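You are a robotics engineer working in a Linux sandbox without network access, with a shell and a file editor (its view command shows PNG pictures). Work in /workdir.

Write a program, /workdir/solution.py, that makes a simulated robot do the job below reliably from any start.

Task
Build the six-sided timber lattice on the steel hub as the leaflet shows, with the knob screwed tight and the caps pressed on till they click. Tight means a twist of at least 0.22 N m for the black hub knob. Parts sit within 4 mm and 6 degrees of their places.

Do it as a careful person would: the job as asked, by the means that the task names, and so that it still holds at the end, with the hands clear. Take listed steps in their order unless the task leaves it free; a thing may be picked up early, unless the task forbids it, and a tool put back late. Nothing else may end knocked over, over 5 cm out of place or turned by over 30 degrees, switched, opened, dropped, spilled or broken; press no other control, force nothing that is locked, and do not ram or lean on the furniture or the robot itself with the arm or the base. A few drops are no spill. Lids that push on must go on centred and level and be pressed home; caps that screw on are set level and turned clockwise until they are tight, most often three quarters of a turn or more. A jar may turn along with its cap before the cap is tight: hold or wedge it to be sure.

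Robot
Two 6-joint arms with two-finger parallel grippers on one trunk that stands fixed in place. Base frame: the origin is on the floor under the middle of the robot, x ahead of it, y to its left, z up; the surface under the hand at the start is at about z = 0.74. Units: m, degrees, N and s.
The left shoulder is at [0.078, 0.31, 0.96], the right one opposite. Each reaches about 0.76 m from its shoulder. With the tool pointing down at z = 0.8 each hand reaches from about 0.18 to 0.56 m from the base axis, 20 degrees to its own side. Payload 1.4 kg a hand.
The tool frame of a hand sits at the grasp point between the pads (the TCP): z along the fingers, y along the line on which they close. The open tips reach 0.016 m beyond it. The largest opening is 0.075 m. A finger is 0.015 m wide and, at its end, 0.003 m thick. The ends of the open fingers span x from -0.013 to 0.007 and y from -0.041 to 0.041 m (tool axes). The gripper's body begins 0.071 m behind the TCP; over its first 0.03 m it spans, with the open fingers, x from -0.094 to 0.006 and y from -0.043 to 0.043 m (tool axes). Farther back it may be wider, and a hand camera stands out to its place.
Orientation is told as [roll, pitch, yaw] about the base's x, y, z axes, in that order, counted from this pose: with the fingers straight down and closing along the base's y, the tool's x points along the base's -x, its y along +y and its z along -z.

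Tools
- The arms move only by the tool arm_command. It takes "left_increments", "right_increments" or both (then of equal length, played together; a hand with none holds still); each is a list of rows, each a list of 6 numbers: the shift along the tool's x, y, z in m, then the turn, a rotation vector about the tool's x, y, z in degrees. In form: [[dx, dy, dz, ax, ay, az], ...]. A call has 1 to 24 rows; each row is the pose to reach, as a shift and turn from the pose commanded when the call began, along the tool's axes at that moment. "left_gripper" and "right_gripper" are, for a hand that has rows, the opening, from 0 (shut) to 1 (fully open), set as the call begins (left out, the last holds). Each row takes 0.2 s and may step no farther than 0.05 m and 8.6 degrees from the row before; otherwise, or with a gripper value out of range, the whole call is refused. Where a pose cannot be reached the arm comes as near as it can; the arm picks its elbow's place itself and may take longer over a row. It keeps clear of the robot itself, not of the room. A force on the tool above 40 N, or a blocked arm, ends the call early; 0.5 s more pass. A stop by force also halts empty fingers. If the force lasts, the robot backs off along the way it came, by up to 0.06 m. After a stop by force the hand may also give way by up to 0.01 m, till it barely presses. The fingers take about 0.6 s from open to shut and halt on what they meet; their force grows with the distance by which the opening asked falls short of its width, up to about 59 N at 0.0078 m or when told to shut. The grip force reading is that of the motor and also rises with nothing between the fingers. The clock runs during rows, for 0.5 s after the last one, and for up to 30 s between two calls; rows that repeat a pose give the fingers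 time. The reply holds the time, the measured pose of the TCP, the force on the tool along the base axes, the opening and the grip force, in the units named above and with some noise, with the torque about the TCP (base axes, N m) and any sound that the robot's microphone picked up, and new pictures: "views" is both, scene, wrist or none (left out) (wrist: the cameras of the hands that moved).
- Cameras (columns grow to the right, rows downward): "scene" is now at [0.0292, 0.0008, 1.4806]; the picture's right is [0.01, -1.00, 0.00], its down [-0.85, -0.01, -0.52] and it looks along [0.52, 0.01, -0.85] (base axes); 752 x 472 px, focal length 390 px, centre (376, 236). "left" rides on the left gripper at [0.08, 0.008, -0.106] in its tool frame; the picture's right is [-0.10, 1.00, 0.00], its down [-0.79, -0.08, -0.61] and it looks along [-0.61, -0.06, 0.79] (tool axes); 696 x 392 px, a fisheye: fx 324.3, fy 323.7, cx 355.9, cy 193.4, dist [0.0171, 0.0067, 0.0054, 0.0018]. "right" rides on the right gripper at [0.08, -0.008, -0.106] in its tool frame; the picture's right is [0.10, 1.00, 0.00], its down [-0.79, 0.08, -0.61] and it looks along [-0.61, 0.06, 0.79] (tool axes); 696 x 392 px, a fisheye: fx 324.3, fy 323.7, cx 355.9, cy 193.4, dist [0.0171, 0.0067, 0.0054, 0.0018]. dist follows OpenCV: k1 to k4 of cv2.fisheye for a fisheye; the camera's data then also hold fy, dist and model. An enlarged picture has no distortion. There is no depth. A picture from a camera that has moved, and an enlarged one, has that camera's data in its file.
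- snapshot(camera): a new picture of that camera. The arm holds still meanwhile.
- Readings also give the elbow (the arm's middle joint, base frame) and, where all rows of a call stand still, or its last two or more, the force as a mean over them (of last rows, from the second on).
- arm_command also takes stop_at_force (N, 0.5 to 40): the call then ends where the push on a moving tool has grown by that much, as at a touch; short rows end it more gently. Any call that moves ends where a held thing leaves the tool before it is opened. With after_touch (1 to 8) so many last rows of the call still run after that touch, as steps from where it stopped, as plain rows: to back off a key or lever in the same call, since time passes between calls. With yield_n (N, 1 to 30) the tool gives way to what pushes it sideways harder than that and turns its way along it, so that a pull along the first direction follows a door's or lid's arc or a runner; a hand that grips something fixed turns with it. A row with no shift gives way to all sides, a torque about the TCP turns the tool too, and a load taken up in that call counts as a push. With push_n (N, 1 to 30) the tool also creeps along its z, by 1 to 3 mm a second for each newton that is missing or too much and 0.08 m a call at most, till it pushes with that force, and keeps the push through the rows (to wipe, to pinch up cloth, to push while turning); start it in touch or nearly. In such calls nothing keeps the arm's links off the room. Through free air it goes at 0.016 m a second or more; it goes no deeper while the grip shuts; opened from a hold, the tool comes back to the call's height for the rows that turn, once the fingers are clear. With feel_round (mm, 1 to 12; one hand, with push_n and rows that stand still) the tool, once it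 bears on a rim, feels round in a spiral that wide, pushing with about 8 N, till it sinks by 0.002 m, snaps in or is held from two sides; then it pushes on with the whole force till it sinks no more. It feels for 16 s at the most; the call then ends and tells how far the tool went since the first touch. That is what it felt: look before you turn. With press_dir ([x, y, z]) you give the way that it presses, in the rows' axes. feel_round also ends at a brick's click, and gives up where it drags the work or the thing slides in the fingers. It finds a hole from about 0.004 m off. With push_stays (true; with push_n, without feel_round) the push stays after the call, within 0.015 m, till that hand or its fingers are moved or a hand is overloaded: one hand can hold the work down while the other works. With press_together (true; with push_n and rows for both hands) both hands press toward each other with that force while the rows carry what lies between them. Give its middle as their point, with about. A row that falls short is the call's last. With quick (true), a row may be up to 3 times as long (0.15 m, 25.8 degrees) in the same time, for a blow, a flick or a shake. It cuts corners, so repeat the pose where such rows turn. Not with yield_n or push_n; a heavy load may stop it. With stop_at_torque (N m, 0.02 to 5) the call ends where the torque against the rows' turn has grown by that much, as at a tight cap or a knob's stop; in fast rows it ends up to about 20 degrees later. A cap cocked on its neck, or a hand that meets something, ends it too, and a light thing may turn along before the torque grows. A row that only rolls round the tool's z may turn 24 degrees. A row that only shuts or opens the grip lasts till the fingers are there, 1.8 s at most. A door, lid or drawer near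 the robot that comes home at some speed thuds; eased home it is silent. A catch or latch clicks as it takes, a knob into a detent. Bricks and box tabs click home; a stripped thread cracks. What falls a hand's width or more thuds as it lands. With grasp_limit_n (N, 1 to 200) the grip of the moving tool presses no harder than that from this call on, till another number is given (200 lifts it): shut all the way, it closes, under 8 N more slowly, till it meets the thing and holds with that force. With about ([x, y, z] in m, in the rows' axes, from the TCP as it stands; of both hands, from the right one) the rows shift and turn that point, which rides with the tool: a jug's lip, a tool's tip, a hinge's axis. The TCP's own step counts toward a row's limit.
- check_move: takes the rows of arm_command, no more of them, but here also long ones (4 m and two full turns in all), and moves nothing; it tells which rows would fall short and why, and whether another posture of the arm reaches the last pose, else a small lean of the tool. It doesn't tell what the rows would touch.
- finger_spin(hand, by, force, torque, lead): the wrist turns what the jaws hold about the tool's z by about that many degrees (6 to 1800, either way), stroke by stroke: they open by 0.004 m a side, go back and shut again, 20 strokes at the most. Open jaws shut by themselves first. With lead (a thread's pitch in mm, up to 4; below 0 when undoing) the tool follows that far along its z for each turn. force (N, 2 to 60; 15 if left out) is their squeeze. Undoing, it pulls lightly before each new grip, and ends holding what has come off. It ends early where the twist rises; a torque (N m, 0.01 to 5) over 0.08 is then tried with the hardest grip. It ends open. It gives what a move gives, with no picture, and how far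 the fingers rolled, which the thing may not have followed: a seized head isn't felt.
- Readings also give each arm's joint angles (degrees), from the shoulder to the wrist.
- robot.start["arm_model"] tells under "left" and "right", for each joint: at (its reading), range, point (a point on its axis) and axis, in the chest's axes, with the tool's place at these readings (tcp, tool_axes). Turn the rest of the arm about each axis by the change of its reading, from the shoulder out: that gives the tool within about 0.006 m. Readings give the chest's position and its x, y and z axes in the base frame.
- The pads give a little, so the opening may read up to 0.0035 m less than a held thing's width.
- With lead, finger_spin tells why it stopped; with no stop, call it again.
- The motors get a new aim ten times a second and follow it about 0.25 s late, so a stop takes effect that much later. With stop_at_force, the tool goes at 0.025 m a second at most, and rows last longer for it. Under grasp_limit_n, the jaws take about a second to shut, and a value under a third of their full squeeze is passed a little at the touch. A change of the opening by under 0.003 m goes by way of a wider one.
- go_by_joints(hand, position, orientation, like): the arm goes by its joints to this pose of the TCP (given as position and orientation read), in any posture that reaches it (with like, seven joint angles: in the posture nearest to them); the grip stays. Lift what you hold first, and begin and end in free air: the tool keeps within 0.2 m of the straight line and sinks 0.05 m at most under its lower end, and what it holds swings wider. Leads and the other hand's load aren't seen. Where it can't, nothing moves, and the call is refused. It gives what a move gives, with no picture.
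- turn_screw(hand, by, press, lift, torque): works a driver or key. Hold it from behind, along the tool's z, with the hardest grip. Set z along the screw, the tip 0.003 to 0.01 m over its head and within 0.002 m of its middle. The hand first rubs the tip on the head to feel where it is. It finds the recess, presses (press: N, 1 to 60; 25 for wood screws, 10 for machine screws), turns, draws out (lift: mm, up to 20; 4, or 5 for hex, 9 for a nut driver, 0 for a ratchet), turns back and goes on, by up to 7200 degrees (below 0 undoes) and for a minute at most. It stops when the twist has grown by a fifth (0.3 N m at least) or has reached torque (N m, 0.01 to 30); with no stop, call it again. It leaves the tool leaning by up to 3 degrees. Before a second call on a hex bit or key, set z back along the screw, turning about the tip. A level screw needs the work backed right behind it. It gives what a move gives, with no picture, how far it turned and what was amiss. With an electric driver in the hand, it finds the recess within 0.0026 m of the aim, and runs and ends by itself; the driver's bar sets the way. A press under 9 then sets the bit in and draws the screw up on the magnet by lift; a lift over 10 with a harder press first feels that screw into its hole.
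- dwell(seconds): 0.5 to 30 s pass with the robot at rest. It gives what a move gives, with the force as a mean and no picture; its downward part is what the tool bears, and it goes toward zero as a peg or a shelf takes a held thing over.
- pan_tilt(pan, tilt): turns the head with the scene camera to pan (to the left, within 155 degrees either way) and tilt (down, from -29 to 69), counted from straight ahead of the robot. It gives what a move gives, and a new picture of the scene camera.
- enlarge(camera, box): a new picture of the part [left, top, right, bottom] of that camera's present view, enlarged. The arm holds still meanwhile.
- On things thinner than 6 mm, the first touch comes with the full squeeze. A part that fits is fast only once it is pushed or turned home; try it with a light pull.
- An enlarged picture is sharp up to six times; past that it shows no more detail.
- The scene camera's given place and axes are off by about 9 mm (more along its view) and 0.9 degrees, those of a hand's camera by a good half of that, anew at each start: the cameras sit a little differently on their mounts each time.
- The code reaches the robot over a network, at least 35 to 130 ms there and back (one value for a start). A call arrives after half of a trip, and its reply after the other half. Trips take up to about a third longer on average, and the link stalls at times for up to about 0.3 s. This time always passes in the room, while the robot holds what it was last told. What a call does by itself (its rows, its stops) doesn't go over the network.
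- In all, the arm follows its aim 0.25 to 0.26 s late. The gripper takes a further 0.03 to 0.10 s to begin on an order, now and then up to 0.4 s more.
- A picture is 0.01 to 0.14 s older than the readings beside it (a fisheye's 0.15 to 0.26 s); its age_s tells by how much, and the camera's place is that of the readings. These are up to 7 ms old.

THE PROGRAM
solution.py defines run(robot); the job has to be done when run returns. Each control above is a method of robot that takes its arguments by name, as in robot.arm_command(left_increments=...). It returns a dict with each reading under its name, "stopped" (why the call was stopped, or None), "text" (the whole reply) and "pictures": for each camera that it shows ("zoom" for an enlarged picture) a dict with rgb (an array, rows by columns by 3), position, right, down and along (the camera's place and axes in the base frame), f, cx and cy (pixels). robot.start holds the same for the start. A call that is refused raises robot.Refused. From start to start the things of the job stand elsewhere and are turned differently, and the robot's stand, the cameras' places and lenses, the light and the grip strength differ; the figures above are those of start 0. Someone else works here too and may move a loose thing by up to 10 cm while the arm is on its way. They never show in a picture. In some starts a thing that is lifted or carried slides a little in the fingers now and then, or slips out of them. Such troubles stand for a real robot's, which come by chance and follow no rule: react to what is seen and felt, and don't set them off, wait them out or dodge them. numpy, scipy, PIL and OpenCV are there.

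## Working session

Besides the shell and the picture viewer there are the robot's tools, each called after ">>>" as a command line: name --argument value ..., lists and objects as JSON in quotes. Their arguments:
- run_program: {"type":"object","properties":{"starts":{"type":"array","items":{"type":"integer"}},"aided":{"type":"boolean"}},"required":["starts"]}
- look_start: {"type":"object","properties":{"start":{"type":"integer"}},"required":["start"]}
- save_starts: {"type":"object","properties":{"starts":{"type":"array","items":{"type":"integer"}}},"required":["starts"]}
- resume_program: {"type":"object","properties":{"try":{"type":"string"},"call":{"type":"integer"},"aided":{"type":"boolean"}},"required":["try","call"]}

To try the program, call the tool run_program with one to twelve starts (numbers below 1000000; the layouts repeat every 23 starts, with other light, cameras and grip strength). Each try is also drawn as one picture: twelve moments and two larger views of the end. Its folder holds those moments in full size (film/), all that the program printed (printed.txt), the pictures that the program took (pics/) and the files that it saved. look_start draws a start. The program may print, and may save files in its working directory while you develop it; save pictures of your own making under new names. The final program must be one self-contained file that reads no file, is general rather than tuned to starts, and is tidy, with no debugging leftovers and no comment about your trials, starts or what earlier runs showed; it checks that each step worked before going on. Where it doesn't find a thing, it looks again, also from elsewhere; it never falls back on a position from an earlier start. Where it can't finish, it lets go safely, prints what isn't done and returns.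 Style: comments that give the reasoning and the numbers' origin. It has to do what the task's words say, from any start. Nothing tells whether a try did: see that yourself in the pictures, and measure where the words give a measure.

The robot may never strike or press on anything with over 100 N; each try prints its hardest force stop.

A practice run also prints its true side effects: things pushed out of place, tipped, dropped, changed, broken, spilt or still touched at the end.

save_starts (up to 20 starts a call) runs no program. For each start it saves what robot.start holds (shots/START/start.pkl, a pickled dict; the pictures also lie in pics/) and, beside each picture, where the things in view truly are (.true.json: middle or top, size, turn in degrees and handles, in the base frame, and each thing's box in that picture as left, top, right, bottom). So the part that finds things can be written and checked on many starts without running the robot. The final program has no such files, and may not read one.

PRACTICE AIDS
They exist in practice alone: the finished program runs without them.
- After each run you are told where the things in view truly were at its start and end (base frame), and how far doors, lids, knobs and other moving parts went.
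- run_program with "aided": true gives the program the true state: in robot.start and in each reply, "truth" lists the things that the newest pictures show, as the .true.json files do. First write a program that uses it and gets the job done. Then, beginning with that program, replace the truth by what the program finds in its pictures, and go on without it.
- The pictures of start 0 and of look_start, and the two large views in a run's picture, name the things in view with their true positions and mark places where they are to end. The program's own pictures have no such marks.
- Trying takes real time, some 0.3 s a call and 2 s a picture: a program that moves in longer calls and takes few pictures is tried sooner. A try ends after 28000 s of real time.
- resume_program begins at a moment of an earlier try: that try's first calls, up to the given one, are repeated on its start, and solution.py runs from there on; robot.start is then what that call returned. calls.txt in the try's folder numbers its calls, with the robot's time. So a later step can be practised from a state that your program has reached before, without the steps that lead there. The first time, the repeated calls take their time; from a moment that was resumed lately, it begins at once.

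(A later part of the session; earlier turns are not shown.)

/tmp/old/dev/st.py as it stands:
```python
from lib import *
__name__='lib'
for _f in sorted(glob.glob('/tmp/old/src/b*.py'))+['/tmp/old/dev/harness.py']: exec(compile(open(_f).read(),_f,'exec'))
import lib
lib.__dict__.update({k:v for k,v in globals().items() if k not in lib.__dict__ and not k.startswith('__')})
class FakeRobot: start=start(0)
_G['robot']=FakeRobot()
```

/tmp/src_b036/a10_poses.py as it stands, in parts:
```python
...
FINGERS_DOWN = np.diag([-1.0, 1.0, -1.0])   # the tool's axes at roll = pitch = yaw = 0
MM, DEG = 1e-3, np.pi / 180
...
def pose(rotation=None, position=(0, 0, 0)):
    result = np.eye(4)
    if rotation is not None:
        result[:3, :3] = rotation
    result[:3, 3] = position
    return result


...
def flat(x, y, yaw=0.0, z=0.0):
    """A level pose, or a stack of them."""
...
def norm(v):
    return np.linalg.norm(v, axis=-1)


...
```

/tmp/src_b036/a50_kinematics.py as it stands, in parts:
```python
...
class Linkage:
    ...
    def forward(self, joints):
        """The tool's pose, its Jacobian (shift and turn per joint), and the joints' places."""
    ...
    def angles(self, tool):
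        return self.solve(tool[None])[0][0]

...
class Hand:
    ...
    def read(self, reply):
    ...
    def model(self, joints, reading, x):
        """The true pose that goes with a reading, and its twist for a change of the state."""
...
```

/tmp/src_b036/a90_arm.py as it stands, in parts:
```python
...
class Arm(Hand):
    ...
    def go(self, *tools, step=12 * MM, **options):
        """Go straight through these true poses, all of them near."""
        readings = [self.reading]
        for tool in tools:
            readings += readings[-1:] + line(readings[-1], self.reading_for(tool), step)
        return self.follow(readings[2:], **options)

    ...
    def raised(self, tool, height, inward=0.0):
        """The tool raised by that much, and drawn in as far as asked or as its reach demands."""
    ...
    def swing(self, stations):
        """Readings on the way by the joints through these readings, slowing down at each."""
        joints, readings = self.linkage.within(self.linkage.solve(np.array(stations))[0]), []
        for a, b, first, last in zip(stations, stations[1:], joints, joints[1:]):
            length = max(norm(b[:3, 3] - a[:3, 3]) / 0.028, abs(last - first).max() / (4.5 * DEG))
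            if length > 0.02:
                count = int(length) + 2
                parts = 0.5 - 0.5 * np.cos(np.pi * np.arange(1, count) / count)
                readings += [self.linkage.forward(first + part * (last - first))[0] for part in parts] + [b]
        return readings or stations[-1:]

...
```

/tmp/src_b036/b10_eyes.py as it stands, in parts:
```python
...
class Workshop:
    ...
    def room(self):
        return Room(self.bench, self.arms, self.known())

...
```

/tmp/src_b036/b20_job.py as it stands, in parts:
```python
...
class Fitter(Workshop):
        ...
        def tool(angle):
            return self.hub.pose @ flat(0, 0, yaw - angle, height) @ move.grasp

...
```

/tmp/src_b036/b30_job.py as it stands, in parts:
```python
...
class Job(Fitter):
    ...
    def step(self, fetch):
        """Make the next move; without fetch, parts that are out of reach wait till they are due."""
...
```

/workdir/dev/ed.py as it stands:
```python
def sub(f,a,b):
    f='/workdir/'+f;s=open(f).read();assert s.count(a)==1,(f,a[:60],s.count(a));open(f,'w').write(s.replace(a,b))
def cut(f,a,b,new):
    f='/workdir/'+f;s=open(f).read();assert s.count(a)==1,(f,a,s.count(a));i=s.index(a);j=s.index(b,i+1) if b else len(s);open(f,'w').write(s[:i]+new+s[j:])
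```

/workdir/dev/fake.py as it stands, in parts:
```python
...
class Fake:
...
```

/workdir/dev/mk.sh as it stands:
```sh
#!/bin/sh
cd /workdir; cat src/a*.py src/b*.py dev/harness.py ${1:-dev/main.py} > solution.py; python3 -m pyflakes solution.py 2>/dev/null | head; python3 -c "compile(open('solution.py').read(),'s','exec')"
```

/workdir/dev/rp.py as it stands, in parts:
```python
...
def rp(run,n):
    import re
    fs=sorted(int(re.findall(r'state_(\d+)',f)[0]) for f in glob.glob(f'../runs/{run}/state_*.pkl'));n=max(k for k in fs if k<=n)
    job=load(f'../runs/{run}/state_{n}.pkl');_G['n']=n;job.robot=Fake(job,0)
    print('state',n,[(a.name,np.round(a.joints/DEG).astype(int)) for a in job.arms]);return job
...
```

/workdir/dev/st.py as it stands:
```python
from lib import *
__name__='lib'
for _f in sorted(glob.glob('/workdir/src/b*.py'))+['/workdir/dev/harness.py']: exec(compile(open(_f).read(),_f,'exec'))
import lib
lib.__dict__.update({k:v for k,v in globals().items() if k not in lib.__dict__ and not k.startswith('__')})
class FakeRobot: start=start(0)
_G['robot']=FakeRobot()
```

```bash
cd /workdir/dev; export PYTHONPATH=$PYTHONPATH:. OMP_NUM_THREADS=1; grep -B12 -A12 "SETBACK a joint" /tmp/fk0.txt | cut -c1-190; sed -n 1,60p ../src/a50_kinematics.py; cd ..; grep -h -B3 "SETBACK a joint" runs/03[345]_*/log.txt | grep -c SETBACK;  grep -l "SETBACK a joint" runs/03[345]_*/log.txt
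```

```text
[54]   > arm_command 
   follow left 31 end [355.3   8.7 830.7] [ 57  54  67  71 108 -59] minroom 6 at 0 
[55]   > arm_command 
[56]   > arm_command 
   follow left 3 end [355.6   8.1 790.8] [ 57  58  69  65 108 -59] minroom 18 at 0 
[57]   > arm_command 
   follow left 5 end [355.8   7.7 760.8] [ 57  61  70  61 108 -59] minroom 23 at 0 
[58]   > arm_command 
[59]   > arm_command 
   follow left 3 end [355.4   8.0 790.8] [ 57  58  70  65 108 -59] minroom 23 at 2 
[60]   > arm_command 
   follow left 60 end [805.5 303.8 941.8] [ -2  71  55 -44  82   0] minroom -23 at 13 [ 66   7  77 111 106 -50]
[60] SETBACK a joint of the left arm is at its end
Setback: a joint of the left arm is at its end.
[60] RECOVER lath held True op 24.0 at [388.9  78.4 770.9]
[61]   > arm_command 
   follow left 4 end [355.5   8.7 829.7] [ 57  54  67  71 109 -59] minroom 17 at 3 
[62]   > arm_command 
   follow left 20 end [582.1 235.1 800.2] [  18   63   56   58  111 -100] minroom 12 at 2 
[63]   > arm_command 
   follow left 8 end [582.7 234.8 758.8] [  18   67   57   53  111 -100] minroom 18 at 0 
[64]   > arm_command 
[65]   > arm_command 
[66]   > arm_command 
   follow left 3 end [582.8 234.7 789.9] [  18   64   56   57  111 -100] minroom 18 at 2 

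# ----------------------------------------------------------------------------
# The arms' kinematics
# ----------------------------------------------------------------------------

class Linkage:
    """One arm as robot.start["arm_model"] describes it, in the base frame."""

    def __init__(self, start, hand):
        model = start["arm_model"][hand]
        chest = pose(np.array(start["chest axes"]).T, start["chest position"])
        self.used = [i for i, (low, high) in enumerate(model["range"]) if high > low]
        self.zero = np.radians(model["at"])[self.used]
        self.low, self.high = np.radians(model["range"])[self.used].T
        self.points = apply(chest, model["point"])[self.used]
        self.axes = unit(np.array(model["axis"])[self.used] @ chest[:3, :3].T)
        u, _, vt = np.linalg.svd(np.array(model["tool_axes"]).T)
        self.tool = chest @ pose(u @ vt, model["tcp"])
        # Stretched straight up, the arm shows the lengths that the closed solution needs.
        self.upright = np.array([0, 0, 0, 0, 90 * DEG, 0])
        tool, jacobian, points = self.forward(self.upright)
        self.signs = np.sign((jacobian[3:].T * [UP, Y, Y, Y, X, UP]).sum(1))
        self.base = np.r_[points[0, :2], points[1, 2]]
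        self.shoulder = points[1, 0] - points[0, 0]
        self.upper, self.fore = np.diff(points[1:4, [2, 0]], axis=0) @ (1, 1j)
        wrist = np.r_[points[5, :2], points[4, 2]]
        self.neck = wrist[2] - points[3, 2]
        self.wrist = apply(inverse(tool), wrist)

    def forward(self, joints):
        """The tool's pose, its Jacobian (shift and turn per joint), and the joints' places."""
        T, points, axes = np.eye(4), [], []
        for point, axis, angle in zip(self.points, self.axes, joints - self.zero):
            points.append(T[:3, :3] @ point + T[:3, 3])
            axes.append(T[:3, :3] @ axis)
            rotation = turn(axis * angle)
            T = T @ pose(rotation, point - rotation @ point)
        T = T @ self.tool
        points, axes = np.array(points), np.array(axes)
        return T, np.vstack([np.cross(axes, T[:3, 3] - points).T, axes.T]), points

    def solve(self, tools, errors=np.zeros(6)):
        """Joint readings, elbow up, for a stack of poses, and each one's room (in radians) to the
        nearest joint limit or to the stretched elbow; below 0 the pose is out of reach."""
        x, y, z = (apply(tools, [self.wrist])[:, 0] - self.base).T
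        azimuth = np.arctan2(y, x)
        axes = (spin(-azimuth) @ tools)[:, :3, :3]
        pitch = np.arctan2(axes[:, 0, 2], axes[:, 2, 2]) % (2 * np.pi)
        # In the arm's plane, places are complex numbers: up is real, outward imaginary.
        reach = z + 1j * (np.hypot(x, y) - self.shoulder) - self.neck * np.exp(1j * pitch)
        upper, fore = abs(self.upper), abs(self.fore)
        cosine = (abs(reach) ** 2 - upper ** 2 - fore ** 2) / (2 * upper * fore)
        # Near the full stretch the joints race and the robot's own solver may give up, so the arm
        # is called stretched at a bend of 18 degrees, 6 mm short of it, and never sent below 14.
        bend = np.arccos(np.clip(cosine, -1, 1))
        slack = np.where(cosine > 1, 1 - cosine, bend) - max(self.signs[2] * errors[2], 0) - 18 * DEG
        bend = np.maximum(bend, 14 * DEG)
        shoulder = wrap(np.angle(reach / (upper + fore * np.exp(1j * bend)) / self.upper))
        elbow = bend - np.angle(self.fore / self.upper)
        joints = self.upright - errors + self.signs * np.c_[
15
runs/033_start49/log.txt
runs/034_start69/log.txt
runs/034_start70/log.txt
runs/034_start71/log.txt
runs/034_start72/log.txt
runs/034_start75/log.txt
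runs/034_start79/log.txt
runs/035_start100/log.txt
runs/035_start93/log.txt
runs/035_start96/log.txt
runs/035_start99/log.txt
```

```bash
cd /workdir; for f in $(grep -l "SETBACK a joint" runs/03[345]_*/log.txt); do echo $f; grep "MOVE\|SETBACK\|ROUND" $f | grep -B1 "SETBACK a joint" | grep -v '^--' | cut -c1-150; done
```

```text
runs/033_start49/log.txt
[549] SETBACK the left hand has no clear way
[553] SETBACK a joint of the left arm is at its end
[553] SETBACK the left hand has no clear way
[553] SETBACK a joint of the left arm is at its end
runs/034_start69/log.txt
[236] MOVE sweep lath 11 left to [409.5 320.8] push spoke [818.0 223.0] -> [808.4 242.8] from [409.5 320.8 740.0] lean 0 tilt 0 at [60.0  0.0 17.5] w 
[236] SETBACK a joint of the right arm is at its end
runs/034_start70/log.txt
[655] MOVE mount cap 18 left seat 5 from [218.8 354.3 740.0] lean 0 tilt 30 at [ 5.5  0.0 19.6] w 19 cost 5.4 t 1570.0
[662] SETBACK a joint of the left arm is at its end
runs/034_start71/log.txt
[728] MOVE mount cap 14 left seat 1 from [227.7 164.6 740.0] lean 0 tilt 30 at [ 5.3  1.4 19.6] w 19 cost 3.5 t 1862.2
[728] SETBACK a joint of the left arm is at its end
runs/034_start72/log.txt
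[65] MOVE carry lath 11 left to [411.3 535.0] from [301.6  -9.2 740.0] lean 0 tilt 0 at [ 0.0  0.0 17.5] w 24 cost 2.3 t 163.0
[65] SETBACK a joint of the right arm is at its end
runs/034_start75/log.txt
[214] SETBACK the fingers don't get down beside a spoke
[217] SETBACK a joint of the left arm is at its end
runs/034_start79/log.txt
[223] MOVE mount spoke 1 right seat 5 from [311.4 195.9 740.0] lean 0 tilt 24 at [-19.5   0.0  25.3] w 22 cost 0.8 t 587.8
[223] SETBACK a joint of the left arm is at its end
runs/035_start100/log.txt
[522] MOVE mount lath 12 left seat 5 from [ 386.9 -158.2  740.0] lean 0 tilt 36 at [ 6.5 -0.0 18.3] w 24 cost 1.6 t 1197.8
[522] SETBACK a joint of the right arm is at its end
runs/035_start93/log.txt
[520] MOVE mount cap 19 left seat 1 from [221.9 508.7 740.0] lean 0 tilt 0 at [ 0.0  0.0 18.5] w 19 cost 1.3 t 1187.3
[520] SETBACK a joint of the left arm is at its end
[631] MOVE mount cap 15 left seat 2 from [226.5 361.7 740.0] lean 0 tilt 30 at [ 5.5  0.0 19.6] w 19 cost 3.2 t 1439.2
[636] SETBACK a joint of the left arm is at its end
runs/035_start96/log.txt
[591] MOVE mount lath 13 left seat 1 from [446.3 300.6 740.0] lean 0 tilt 0 at [ 0.0  0.0 17.5] w 24 cost 0.1 t 1374.5
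[591] SETBACK a joint of the right arm is at its end
runs/035_start99/log.txt
[280] MOVE mount knob 7 left seat 0 from [306.8 266.1 740.0] lean 0 tilt 0 at [-1.5  2.6 24.0] w 41 cost 0.2 t 684.7
[280] SETBACK a joint of the right arm is at its end
```

```bash
cd /workdir; cat > /tmp/t10.py <<'EOF'
exec(open('rp.py').read())
import io
Fake.go_by_joints=lambda s,**k:{'text':''}
for run,n in [('034_start69',236),('034_start70',655),('034_start71',728),('034_start72',65),('034_start79',223),('035_start100',522),('035_start93',520),('035_start93',631),('035_start96',591),('035_start99',280)]:
    job=rp(run,n)
    try: job.step(True)
    except Setback as e: print('FAILED',e)
EOF
cd dev; export PYTHONPATH=$PYTHONPATH:.:/workdir/dev OMP_NUM_THREADS=1; python3 /tmp/t10.py 2>&1 | grep "state\|FAILED\|SETBACK\|minroom -\|Error" | cut -c1-150; cd ..
cat > /tmp/e7.py <<'EOF'
from ed import *
f='src/a90_arm.py'
sub(f,'"""Readings on the way by the joints through these readings, slowing down at each."""','"""Readings on the way by the joints to the last of these, slowing down as near to each as the joints go."""')
sub(f,'''np.arange(1, count) / count)
                readings += [self.linkage.forward(first + part * (last - first))[0] for part in parts] + [b]
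        return readings or stations[-1:]''','''np.arange(1, count + 1) / count)
                readings += [self.linkage.forward(first + part * (last - first))[0] for part in parts]
        return readings[:-1] + stations[-1:]''')
EOF
python3 /tmp/e7.py; cd dev; echo AFTER; python3 /tmp/t10.py 2>&1 | grep "state\|FAILED\|SETBACK\|minroom -\|Error" | cut -c1-150
cat > /tmp/t11.py <<'EOF'
exec(open('rp.py').read())
job=rp('035_start93',520);L=job.arms[0].linkage;r=np.random.default_rng(0)
q=r.uniform(L.low,L.high,(300,6));q[:,2]=r.uniform(40,120,300)*DEG;q[:,1]=r.uniform(0,70,300)*DEG;q[:,0]/=3
print(np.round(np.percentile([abs(L.angles(L.forward(a)[0])-a).max()/DEG for a in q],[50,90,99,100]),3).tolist(),L.low/DEG,L.high/DEG)
EOF
python3 /tmp/t11.py
```

```text
state 236 [('left', array([-74,  11,  88,  82,  90, -15])), ('right', array([ 67,  71,  43,  22, 112,  21]))]
   follow right 50 end [ 114.2 -583.4 1004.5] [-75  13  85  82  94 -14] minroom -7 at 44 [-74   2  83  95  94 -13]
[236] SETBACK a joint of the right arm is at its end
   follow left 51 end [459.9 352.7 799.2] [-13  59  61  72  84  25] minroom -6 at 37 [-15   5  93  94  85  22]
state 655 [('left', array([56, 55, 46, 49, 99, 19])), ('right', array([-74,  13,  84,  82,  91, -10]))]
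   follow left 41 end [453.0 -93.5 892.9] [ 58  60  46  63 121 -99] minroom -16 at 10 [ -9   4  98 104  96  -7]
[661] SETBACK a joint of the left arm is at its end
FAILED a joint of the left arm is at its end
state 728 [('left', array([ 36,  29, 102,  61,  61,  70])), ('right', array([-74,  12,  86,  81,  94, -17]))]
   follow left 28 end [237.3 168.6 836.9] [ 19  34 111  66  74  28] minroom -20 at 18 [ 15   7  95 108  75  25]
[728] SETBACK a joint of the left arm is at its end
FAILED a joint of the left arm is at its end
state 65 [('left', array([-74,  12,  86,  84,  90, -15])), ('right', array([ 35,   9, 143,  18,  80, -44]))]
   follow right 56 end [ 114.5 -592.7 1005.4] [-77  12  85  80  90 -16] minroom -31 at 46 [-76   2  56 119  90 -15]
[65] SETBACK a joint of the right arm is at its end
state 223 [('left', array([  1,  -3, 151,   4,  65, -38])), ('right', array([-74,  15,  84,  85,  88, -13]))]
   follow left 42 end [ 115.8  588.1 1002.2] [-76  12  86  79  91 -13] minroom -14 at 35 [-76   1  74 102  91 -13]
[223] SETBACK a joint of the left arm is at its end
state 522 [('left', array([-75,  11,  86,  79,  91, -17])), ('right', array([ 35,  19, 144, -17, 121,  33]))]
   follow right 56 end [ 124.0 -573.5 1002.8] [-73  13  85  84  92 -14] minroom -35 at 46 [-70   2  57 123  92 -11]
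[522] SETBACK a joint of the right arm is at its end
state 520 [('left', array([-77,   9,  88,  77,  92, -16])), ('right', array([-76,  15,  82,  83,  91, -12]))]
   follow left 29 end [217.3 514.1 832.4] [-46  11 128  36  92 -45] minroom -13 at 5 [-77   2  73 101  92 -16]
[520] SETBACK a joint of the left arm is at its end
FAILED a joint of the left arm is at its end
state 631 [('left', array([ 40,  57,  42,  51,  86, -10])), ('right', array([-76,  15,  82,  83,  91, -12]))]
   follow left 35 end [277.9  68.7 877.9] [ 27  25 107  57  64  62] minroom -16 at 10 [ -9   4  98 104  96  -6]
[636] SETBACK a joint of the left arm is at its end
FAILED a joint of the left arm is at its end
state 591 [('left', array([-74,  14,  84,  85,  89,  -9])), ('right', array([ 65,  73,  41,  28, 116,  28]))]
   follow right 57 end [ 124.8 -562.1 1003.9] [-73  13  86  85  93  -9] minroom -36 at 47 [-69   0  60 124  93  -6]
[591] SETBACK a joint of the right arm is at its end
state 280 [('left', array([-77,  13,  84,  80,  90, -15])), ('right', array([66, 66, 50, 26, 89,  4]))]
   follow right 57 end [ 132.3 -579.6 1000.1] [-73  13  86  81  91  -9] minroom -32 at 47 [-71   1  58 120  91  -6]
[280] SETBACK a joint of the right arm is at its end
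AFTER
state 236 [('left', array([-74,  11,  88,  82,  90, -15])), ('right', array([ 67,  71,  43,  22, 112,  21]))]
state 655 [('left', array([56, 55, 46, 49, 99, 19])), ('right', array([-74,  13,  84,  82,  91, -10]))]
state 728 [('left', array([ 36,  29, 102,  61,  61,  70])), ('right', array([-74,  12,  86,  81,  94, -17]))]
state 65 [('left', array([-74,  12,  86,  84,  90, -15])), ('right', array([ 35,   9, 143,  18,  80, -44]))]
state 223 [('left', array([  1,  -3, 151,   4,  65, -38])), ('right', array([-74,  15,  84,  85,  88, -13]))]
state 522 [('left', array([-75,  11,  86,  79,  91, -17])), ('right', array([ 35,  19, 144, -17, 121,  33]))]
state 520 [('left', array([-77,   9,  88,  77,  92, -16])), ('right', array([-76,  15,  82,  83,  91, -12]))]
state 631 [('left', array([ 40,  57,  42,  51,  86, -10])), ('right', array([-76,  15,  82,  83,  91, -12]))]
state 591 [('left', array([-74,  14,  84,  85,  89,  -9])), ('right', array([ 65,  73,  41,  28, 116,  28]))]
state 280 [('left', array([-77,  13,  84,  80,  90, -15])), ('right', array([66, 66, 50, 26, 89,  4]))]
   follow right 57 end [ 132.3 -579.6 1000.1] [-73  13  86  81  91  -9] minroom -3 at 15 [65 27 29 86 89  3]
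state 520 [('left', array([-77,   9,  88,  77,  92, -16])), ('right', array([-76,  15,  82,  83,  91, -12]))]
[0.021, 0.022, 360.006, 360.031] [-148.0  -88.0    2.0  -88.0    2.0 -118.0] [173.0 118.0 175.0  88.0 178.0 118.0]
```

```bash
cd /workdir/dev; export PYTHONPATH=$PYTHONPATH:.:/workdir/dev OMP_NUM_THREADS=1; cat > /tmp/t12.py <<'EOF'
exec(open('rp.py').read())
def ways(self,tool,room):
    start=self.pose;out=[]
    for lift, inward in sorted(itertools.product((-1, 0, 0.03, 0.06, 0.1, 0.16), (0, 0.1, 0.2)), key=sum):
        top = max(start[2, 3], tool[2, 3]) + lift
        corners = [self.raised(end, max(top - end[2, 3], 0), inward) for end in (start, tool)]
        readings = self.swing([self.reading, *map(self.reading_for, corners + [tool])])
        tools = np.array([start] + [self.model(self.linkage.angles(T), T, self.belief.x)[0] for T in readings])
        gaps = room.gaps(self, tools, self.opening)
        wanted = np.min([gaps[end] + 0.25 * norm(tools[:, :3, 3] - tools[end, :3, 3]) for end in (0, -1)], 0)
        l=(np.minimum(wanted, 20 * MM) - gaps);out.append('%.2f/%.1f:%.1f@%d(g%.0f)'%(lift,inward,l.max()*1e3,l.argmax(),gaps[l.argmax()]*1e3))
    print(*out)
for run,n,k in [('034_start69',236,1),('034_start72',65,1),('034_start79',223,0),('035_start100',522,1),('035_start96',591,1),('035_start99',280,1)]:
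    job=rp(run,n);arm=job.arms[k]
    ways(arm,flat(0.12, arm.side * 0.58, arm.side * 60 * DEG, 1.0) @ pose(FINGERS_DOWN),job.room())
EOF
python3 /tmp/t12.py
```

```text
state 236 [('left', array([-74,  11,  88,  82,  90, -15])), ('right', array([ 67,  71,  43,  22, 112,  21]))]
-1.00/0.0:13.7@4(g6) -1.00/0.1:21.8@12(g-2) -1.00/0.2:37.0@19(g-17) 0.00/0.0:8.9@4(g11) 0.03/0.0:8.4@4(g12) 0.06/0.0:8.4@4(g12) 0.00/0.1:10.2@4(g10) 0.10/0.0:9.5@5(g10) 0.03/0.1:9.3@4(g11) 0.06/0.1:8.4@4(g12) 0.16/0.0:9.6@5(g10) 0.00/0.2:11.9@5(g8) 0.10/0.1:9.5@5(g10) 0.03/0.2:11.8@5(g8) 0.06/0.2:11.5@5(g8) 0.16/0.1:9.4@5(g11) 0.10/0.2:11.2@5(g9) 0.16/0.2:9.4@5(g11)
state 65 [('left', array([-74,  12,  86,  84,  90, -15])), ('right', array([ 35,   9, 143,  18,  80, -44]))]
-1.00/0.0:2.0@5(g18) -1.00/0.1:2.0@5(g18) -1.00/0.2:2.0@5(g18) 0.00/0.0:5.3@4(g15) 0.03/0.0:4.7@4(g15) 0.06/0.0:3.7@4(g15) 0.00/0.1:5.3@4(g15) 0.10/0.0:2.1@4(g18) 0.03/0.1:4.7@4(g15) 0.06/0.1:3.7@4(g15) 0.16/0.0:1.4@4(g19) 0.00/0.2:5.3@4(g15) 0.10/0.1:2.1@4(g18) 0.03/0.2:4.7@4(g15) 0.06/0.2:3.7@4(g15) 0.16/0.1:1.4@4(g19) 0.10/0.2:2.1@4(g18) 0.16/0.2:1.4@4(g19)
state 223 [('left', array([  1,  -3, 151,   4,  65, -38])), ('right', array([-74,  15,  84,  85,  88, -13]))]
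-1.00/0.0:10.1@5(g10) -1.00/0.1:10.1@5(g10) -1.00/0.2:10.1@5(g10) 0.00/0.0:3.2@5(g17) 0.03/0.0:3.4@5(g17) 0.06/0.0:2.2@5(g18) 0.00/0.1:3.2@5(g17) 0.10/0.0:1.2@5(g19) 0.03/0.1:3.4@5(g17) 0.06/0.1:2.2@5(g18) 0.16/0.0:0.4@1(g7) 0.00/0.2:3.2@5(g17) 0.10/0.1:1.2@5(g19) 0.03/0.2:3.4@5(g17) 0.06/0.2:2.2@5(g18) 0.16/0.1:0.4@1(g7) 0.10/0.2:1.2@5(g19) 0.16/0.2:0.4@1(g7)
state 522 [('left', array([-75,  11,  86,  79,  91, -17])), ('right', array([ 35,  19, 144, -17, 121,  33]))]
-1.00/0.0:2.8@4(g15) -1.00/0.1:21.5@3(g-2) -1.00/0.2:21.5@3(g-2) 0.00/0.0:5.2@5(g15) 0.03/0.0:4.5@4(g14) 0.06/0.0:3.9@5(g16) 0.00/0.1:9.2@7(g11) 0.10/0.0:3.2@5(g17) 0.03/0.1:7.0@5(g13) 0.06/0.1:5.9@5(g14) 0.16/0.0:2.2@5(g18) 0.00/0.2:9.2@7(g11) 0.10/0.1:4.8@5(g15) 0.03/0.2:7.0@5(g13) 0.06/0.2:5.9@5(g14) 0.16/0.1:3.5@5(g17) 0.10/0.2:4.8@5(g15) 0.16/0.2:3.5@5(g17)
state 591 [('left', array([-74,  14,  84,  85,  89,  -9])), ('right', array([ 65,  73,  41,  28, 116,  28]))]
-1.00/0.0:10.9@8(g9) -1.00/0.1:24.8@13(g-5) -1.00/0.2:36.6@20(g-17) 0.00/0.0:6.6@4(g13) 0.03/0.0:7.3@5(g13) 0.06/0.0:7.2@5(g13) 0.00/0.1:7.6@4(g12) 0.10/0.0:6.9@5(g13) 0.03/0.1:7.3@5(g13) 0.06/0.1:7.2@5(g13) 0.16/0.0:6.5@5(g14) 0.00/0.2:11.9@6(g8) 0.10/0.1:6.9@5(g13) 0.03/0.2:9.1@5(g11) 0.06/0.2:8.9@5(g11) 0.16/0.1:6.6@5(g13) 0.10/0.2:8.5@5(g11) 0.16/0.2:6.6@5(g13)
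state 280 [('left', array([-77,  13,  84,  80,  90, -15])), ('right', array([66, 66, 50, 26, 89,  4]))]
-1.00/0.0:16.0@5(g4) -1.00/0.1:18.2@12(g2) -1.00/0.2:31.5@18(g-12) 0.00/0.0:5.6@3(g14) 0.03/0.0:5.6@3(g14) 0.06/0.0:6.2@4(g14) 0.00/0.1:7.5@4(g12) 0.10/0.0:6.0@4(g14) 0.03/0.1:6.9@4(g13) 0.06/0.1:6.2@4(g14) 0.16/0.0:5.5@4(g14) 0.00/0.2:7.8@4(g12) 0.10/0.1:6.0@4(g14) 0.03/0.2:7.6@4(g12) 0.06/0.2:7.4@4(g13) 0.16/0.1:5.9@4(g14) 0.10/0.2:6.7@4(g13) 0.16/0.2:5.9@4(g14)
```

```bash
cd /workdir; cat > /tmp/e8.py <<'EOF'
from ed import *
sub('src/a90_arm.py','top = max(start[2, 3], tool[2, 3]) + lift\n','top = min(max(start[2, 3], tool[2, 3]) + lift, 1.02)   # no higher can the hand point down\n')
EOF
PYTHONPATH=$PYTHONPATH:dev python3 /tmp/e8.py; cd dev; export PYTHONPATH=$PYTHONPATH:. OMP_NUM_THREADS=1; python3 /tmp/t10.py 2>&1 | grep "FAILED\|SETBACK\|minroom -\|Error" | cut -c1-150; cd ..; sh dev/mk.sh; rm -rf dev/src_b036 /tmp/src_b036; cp -r src dev/src_b036
```

```text
(no output)
```

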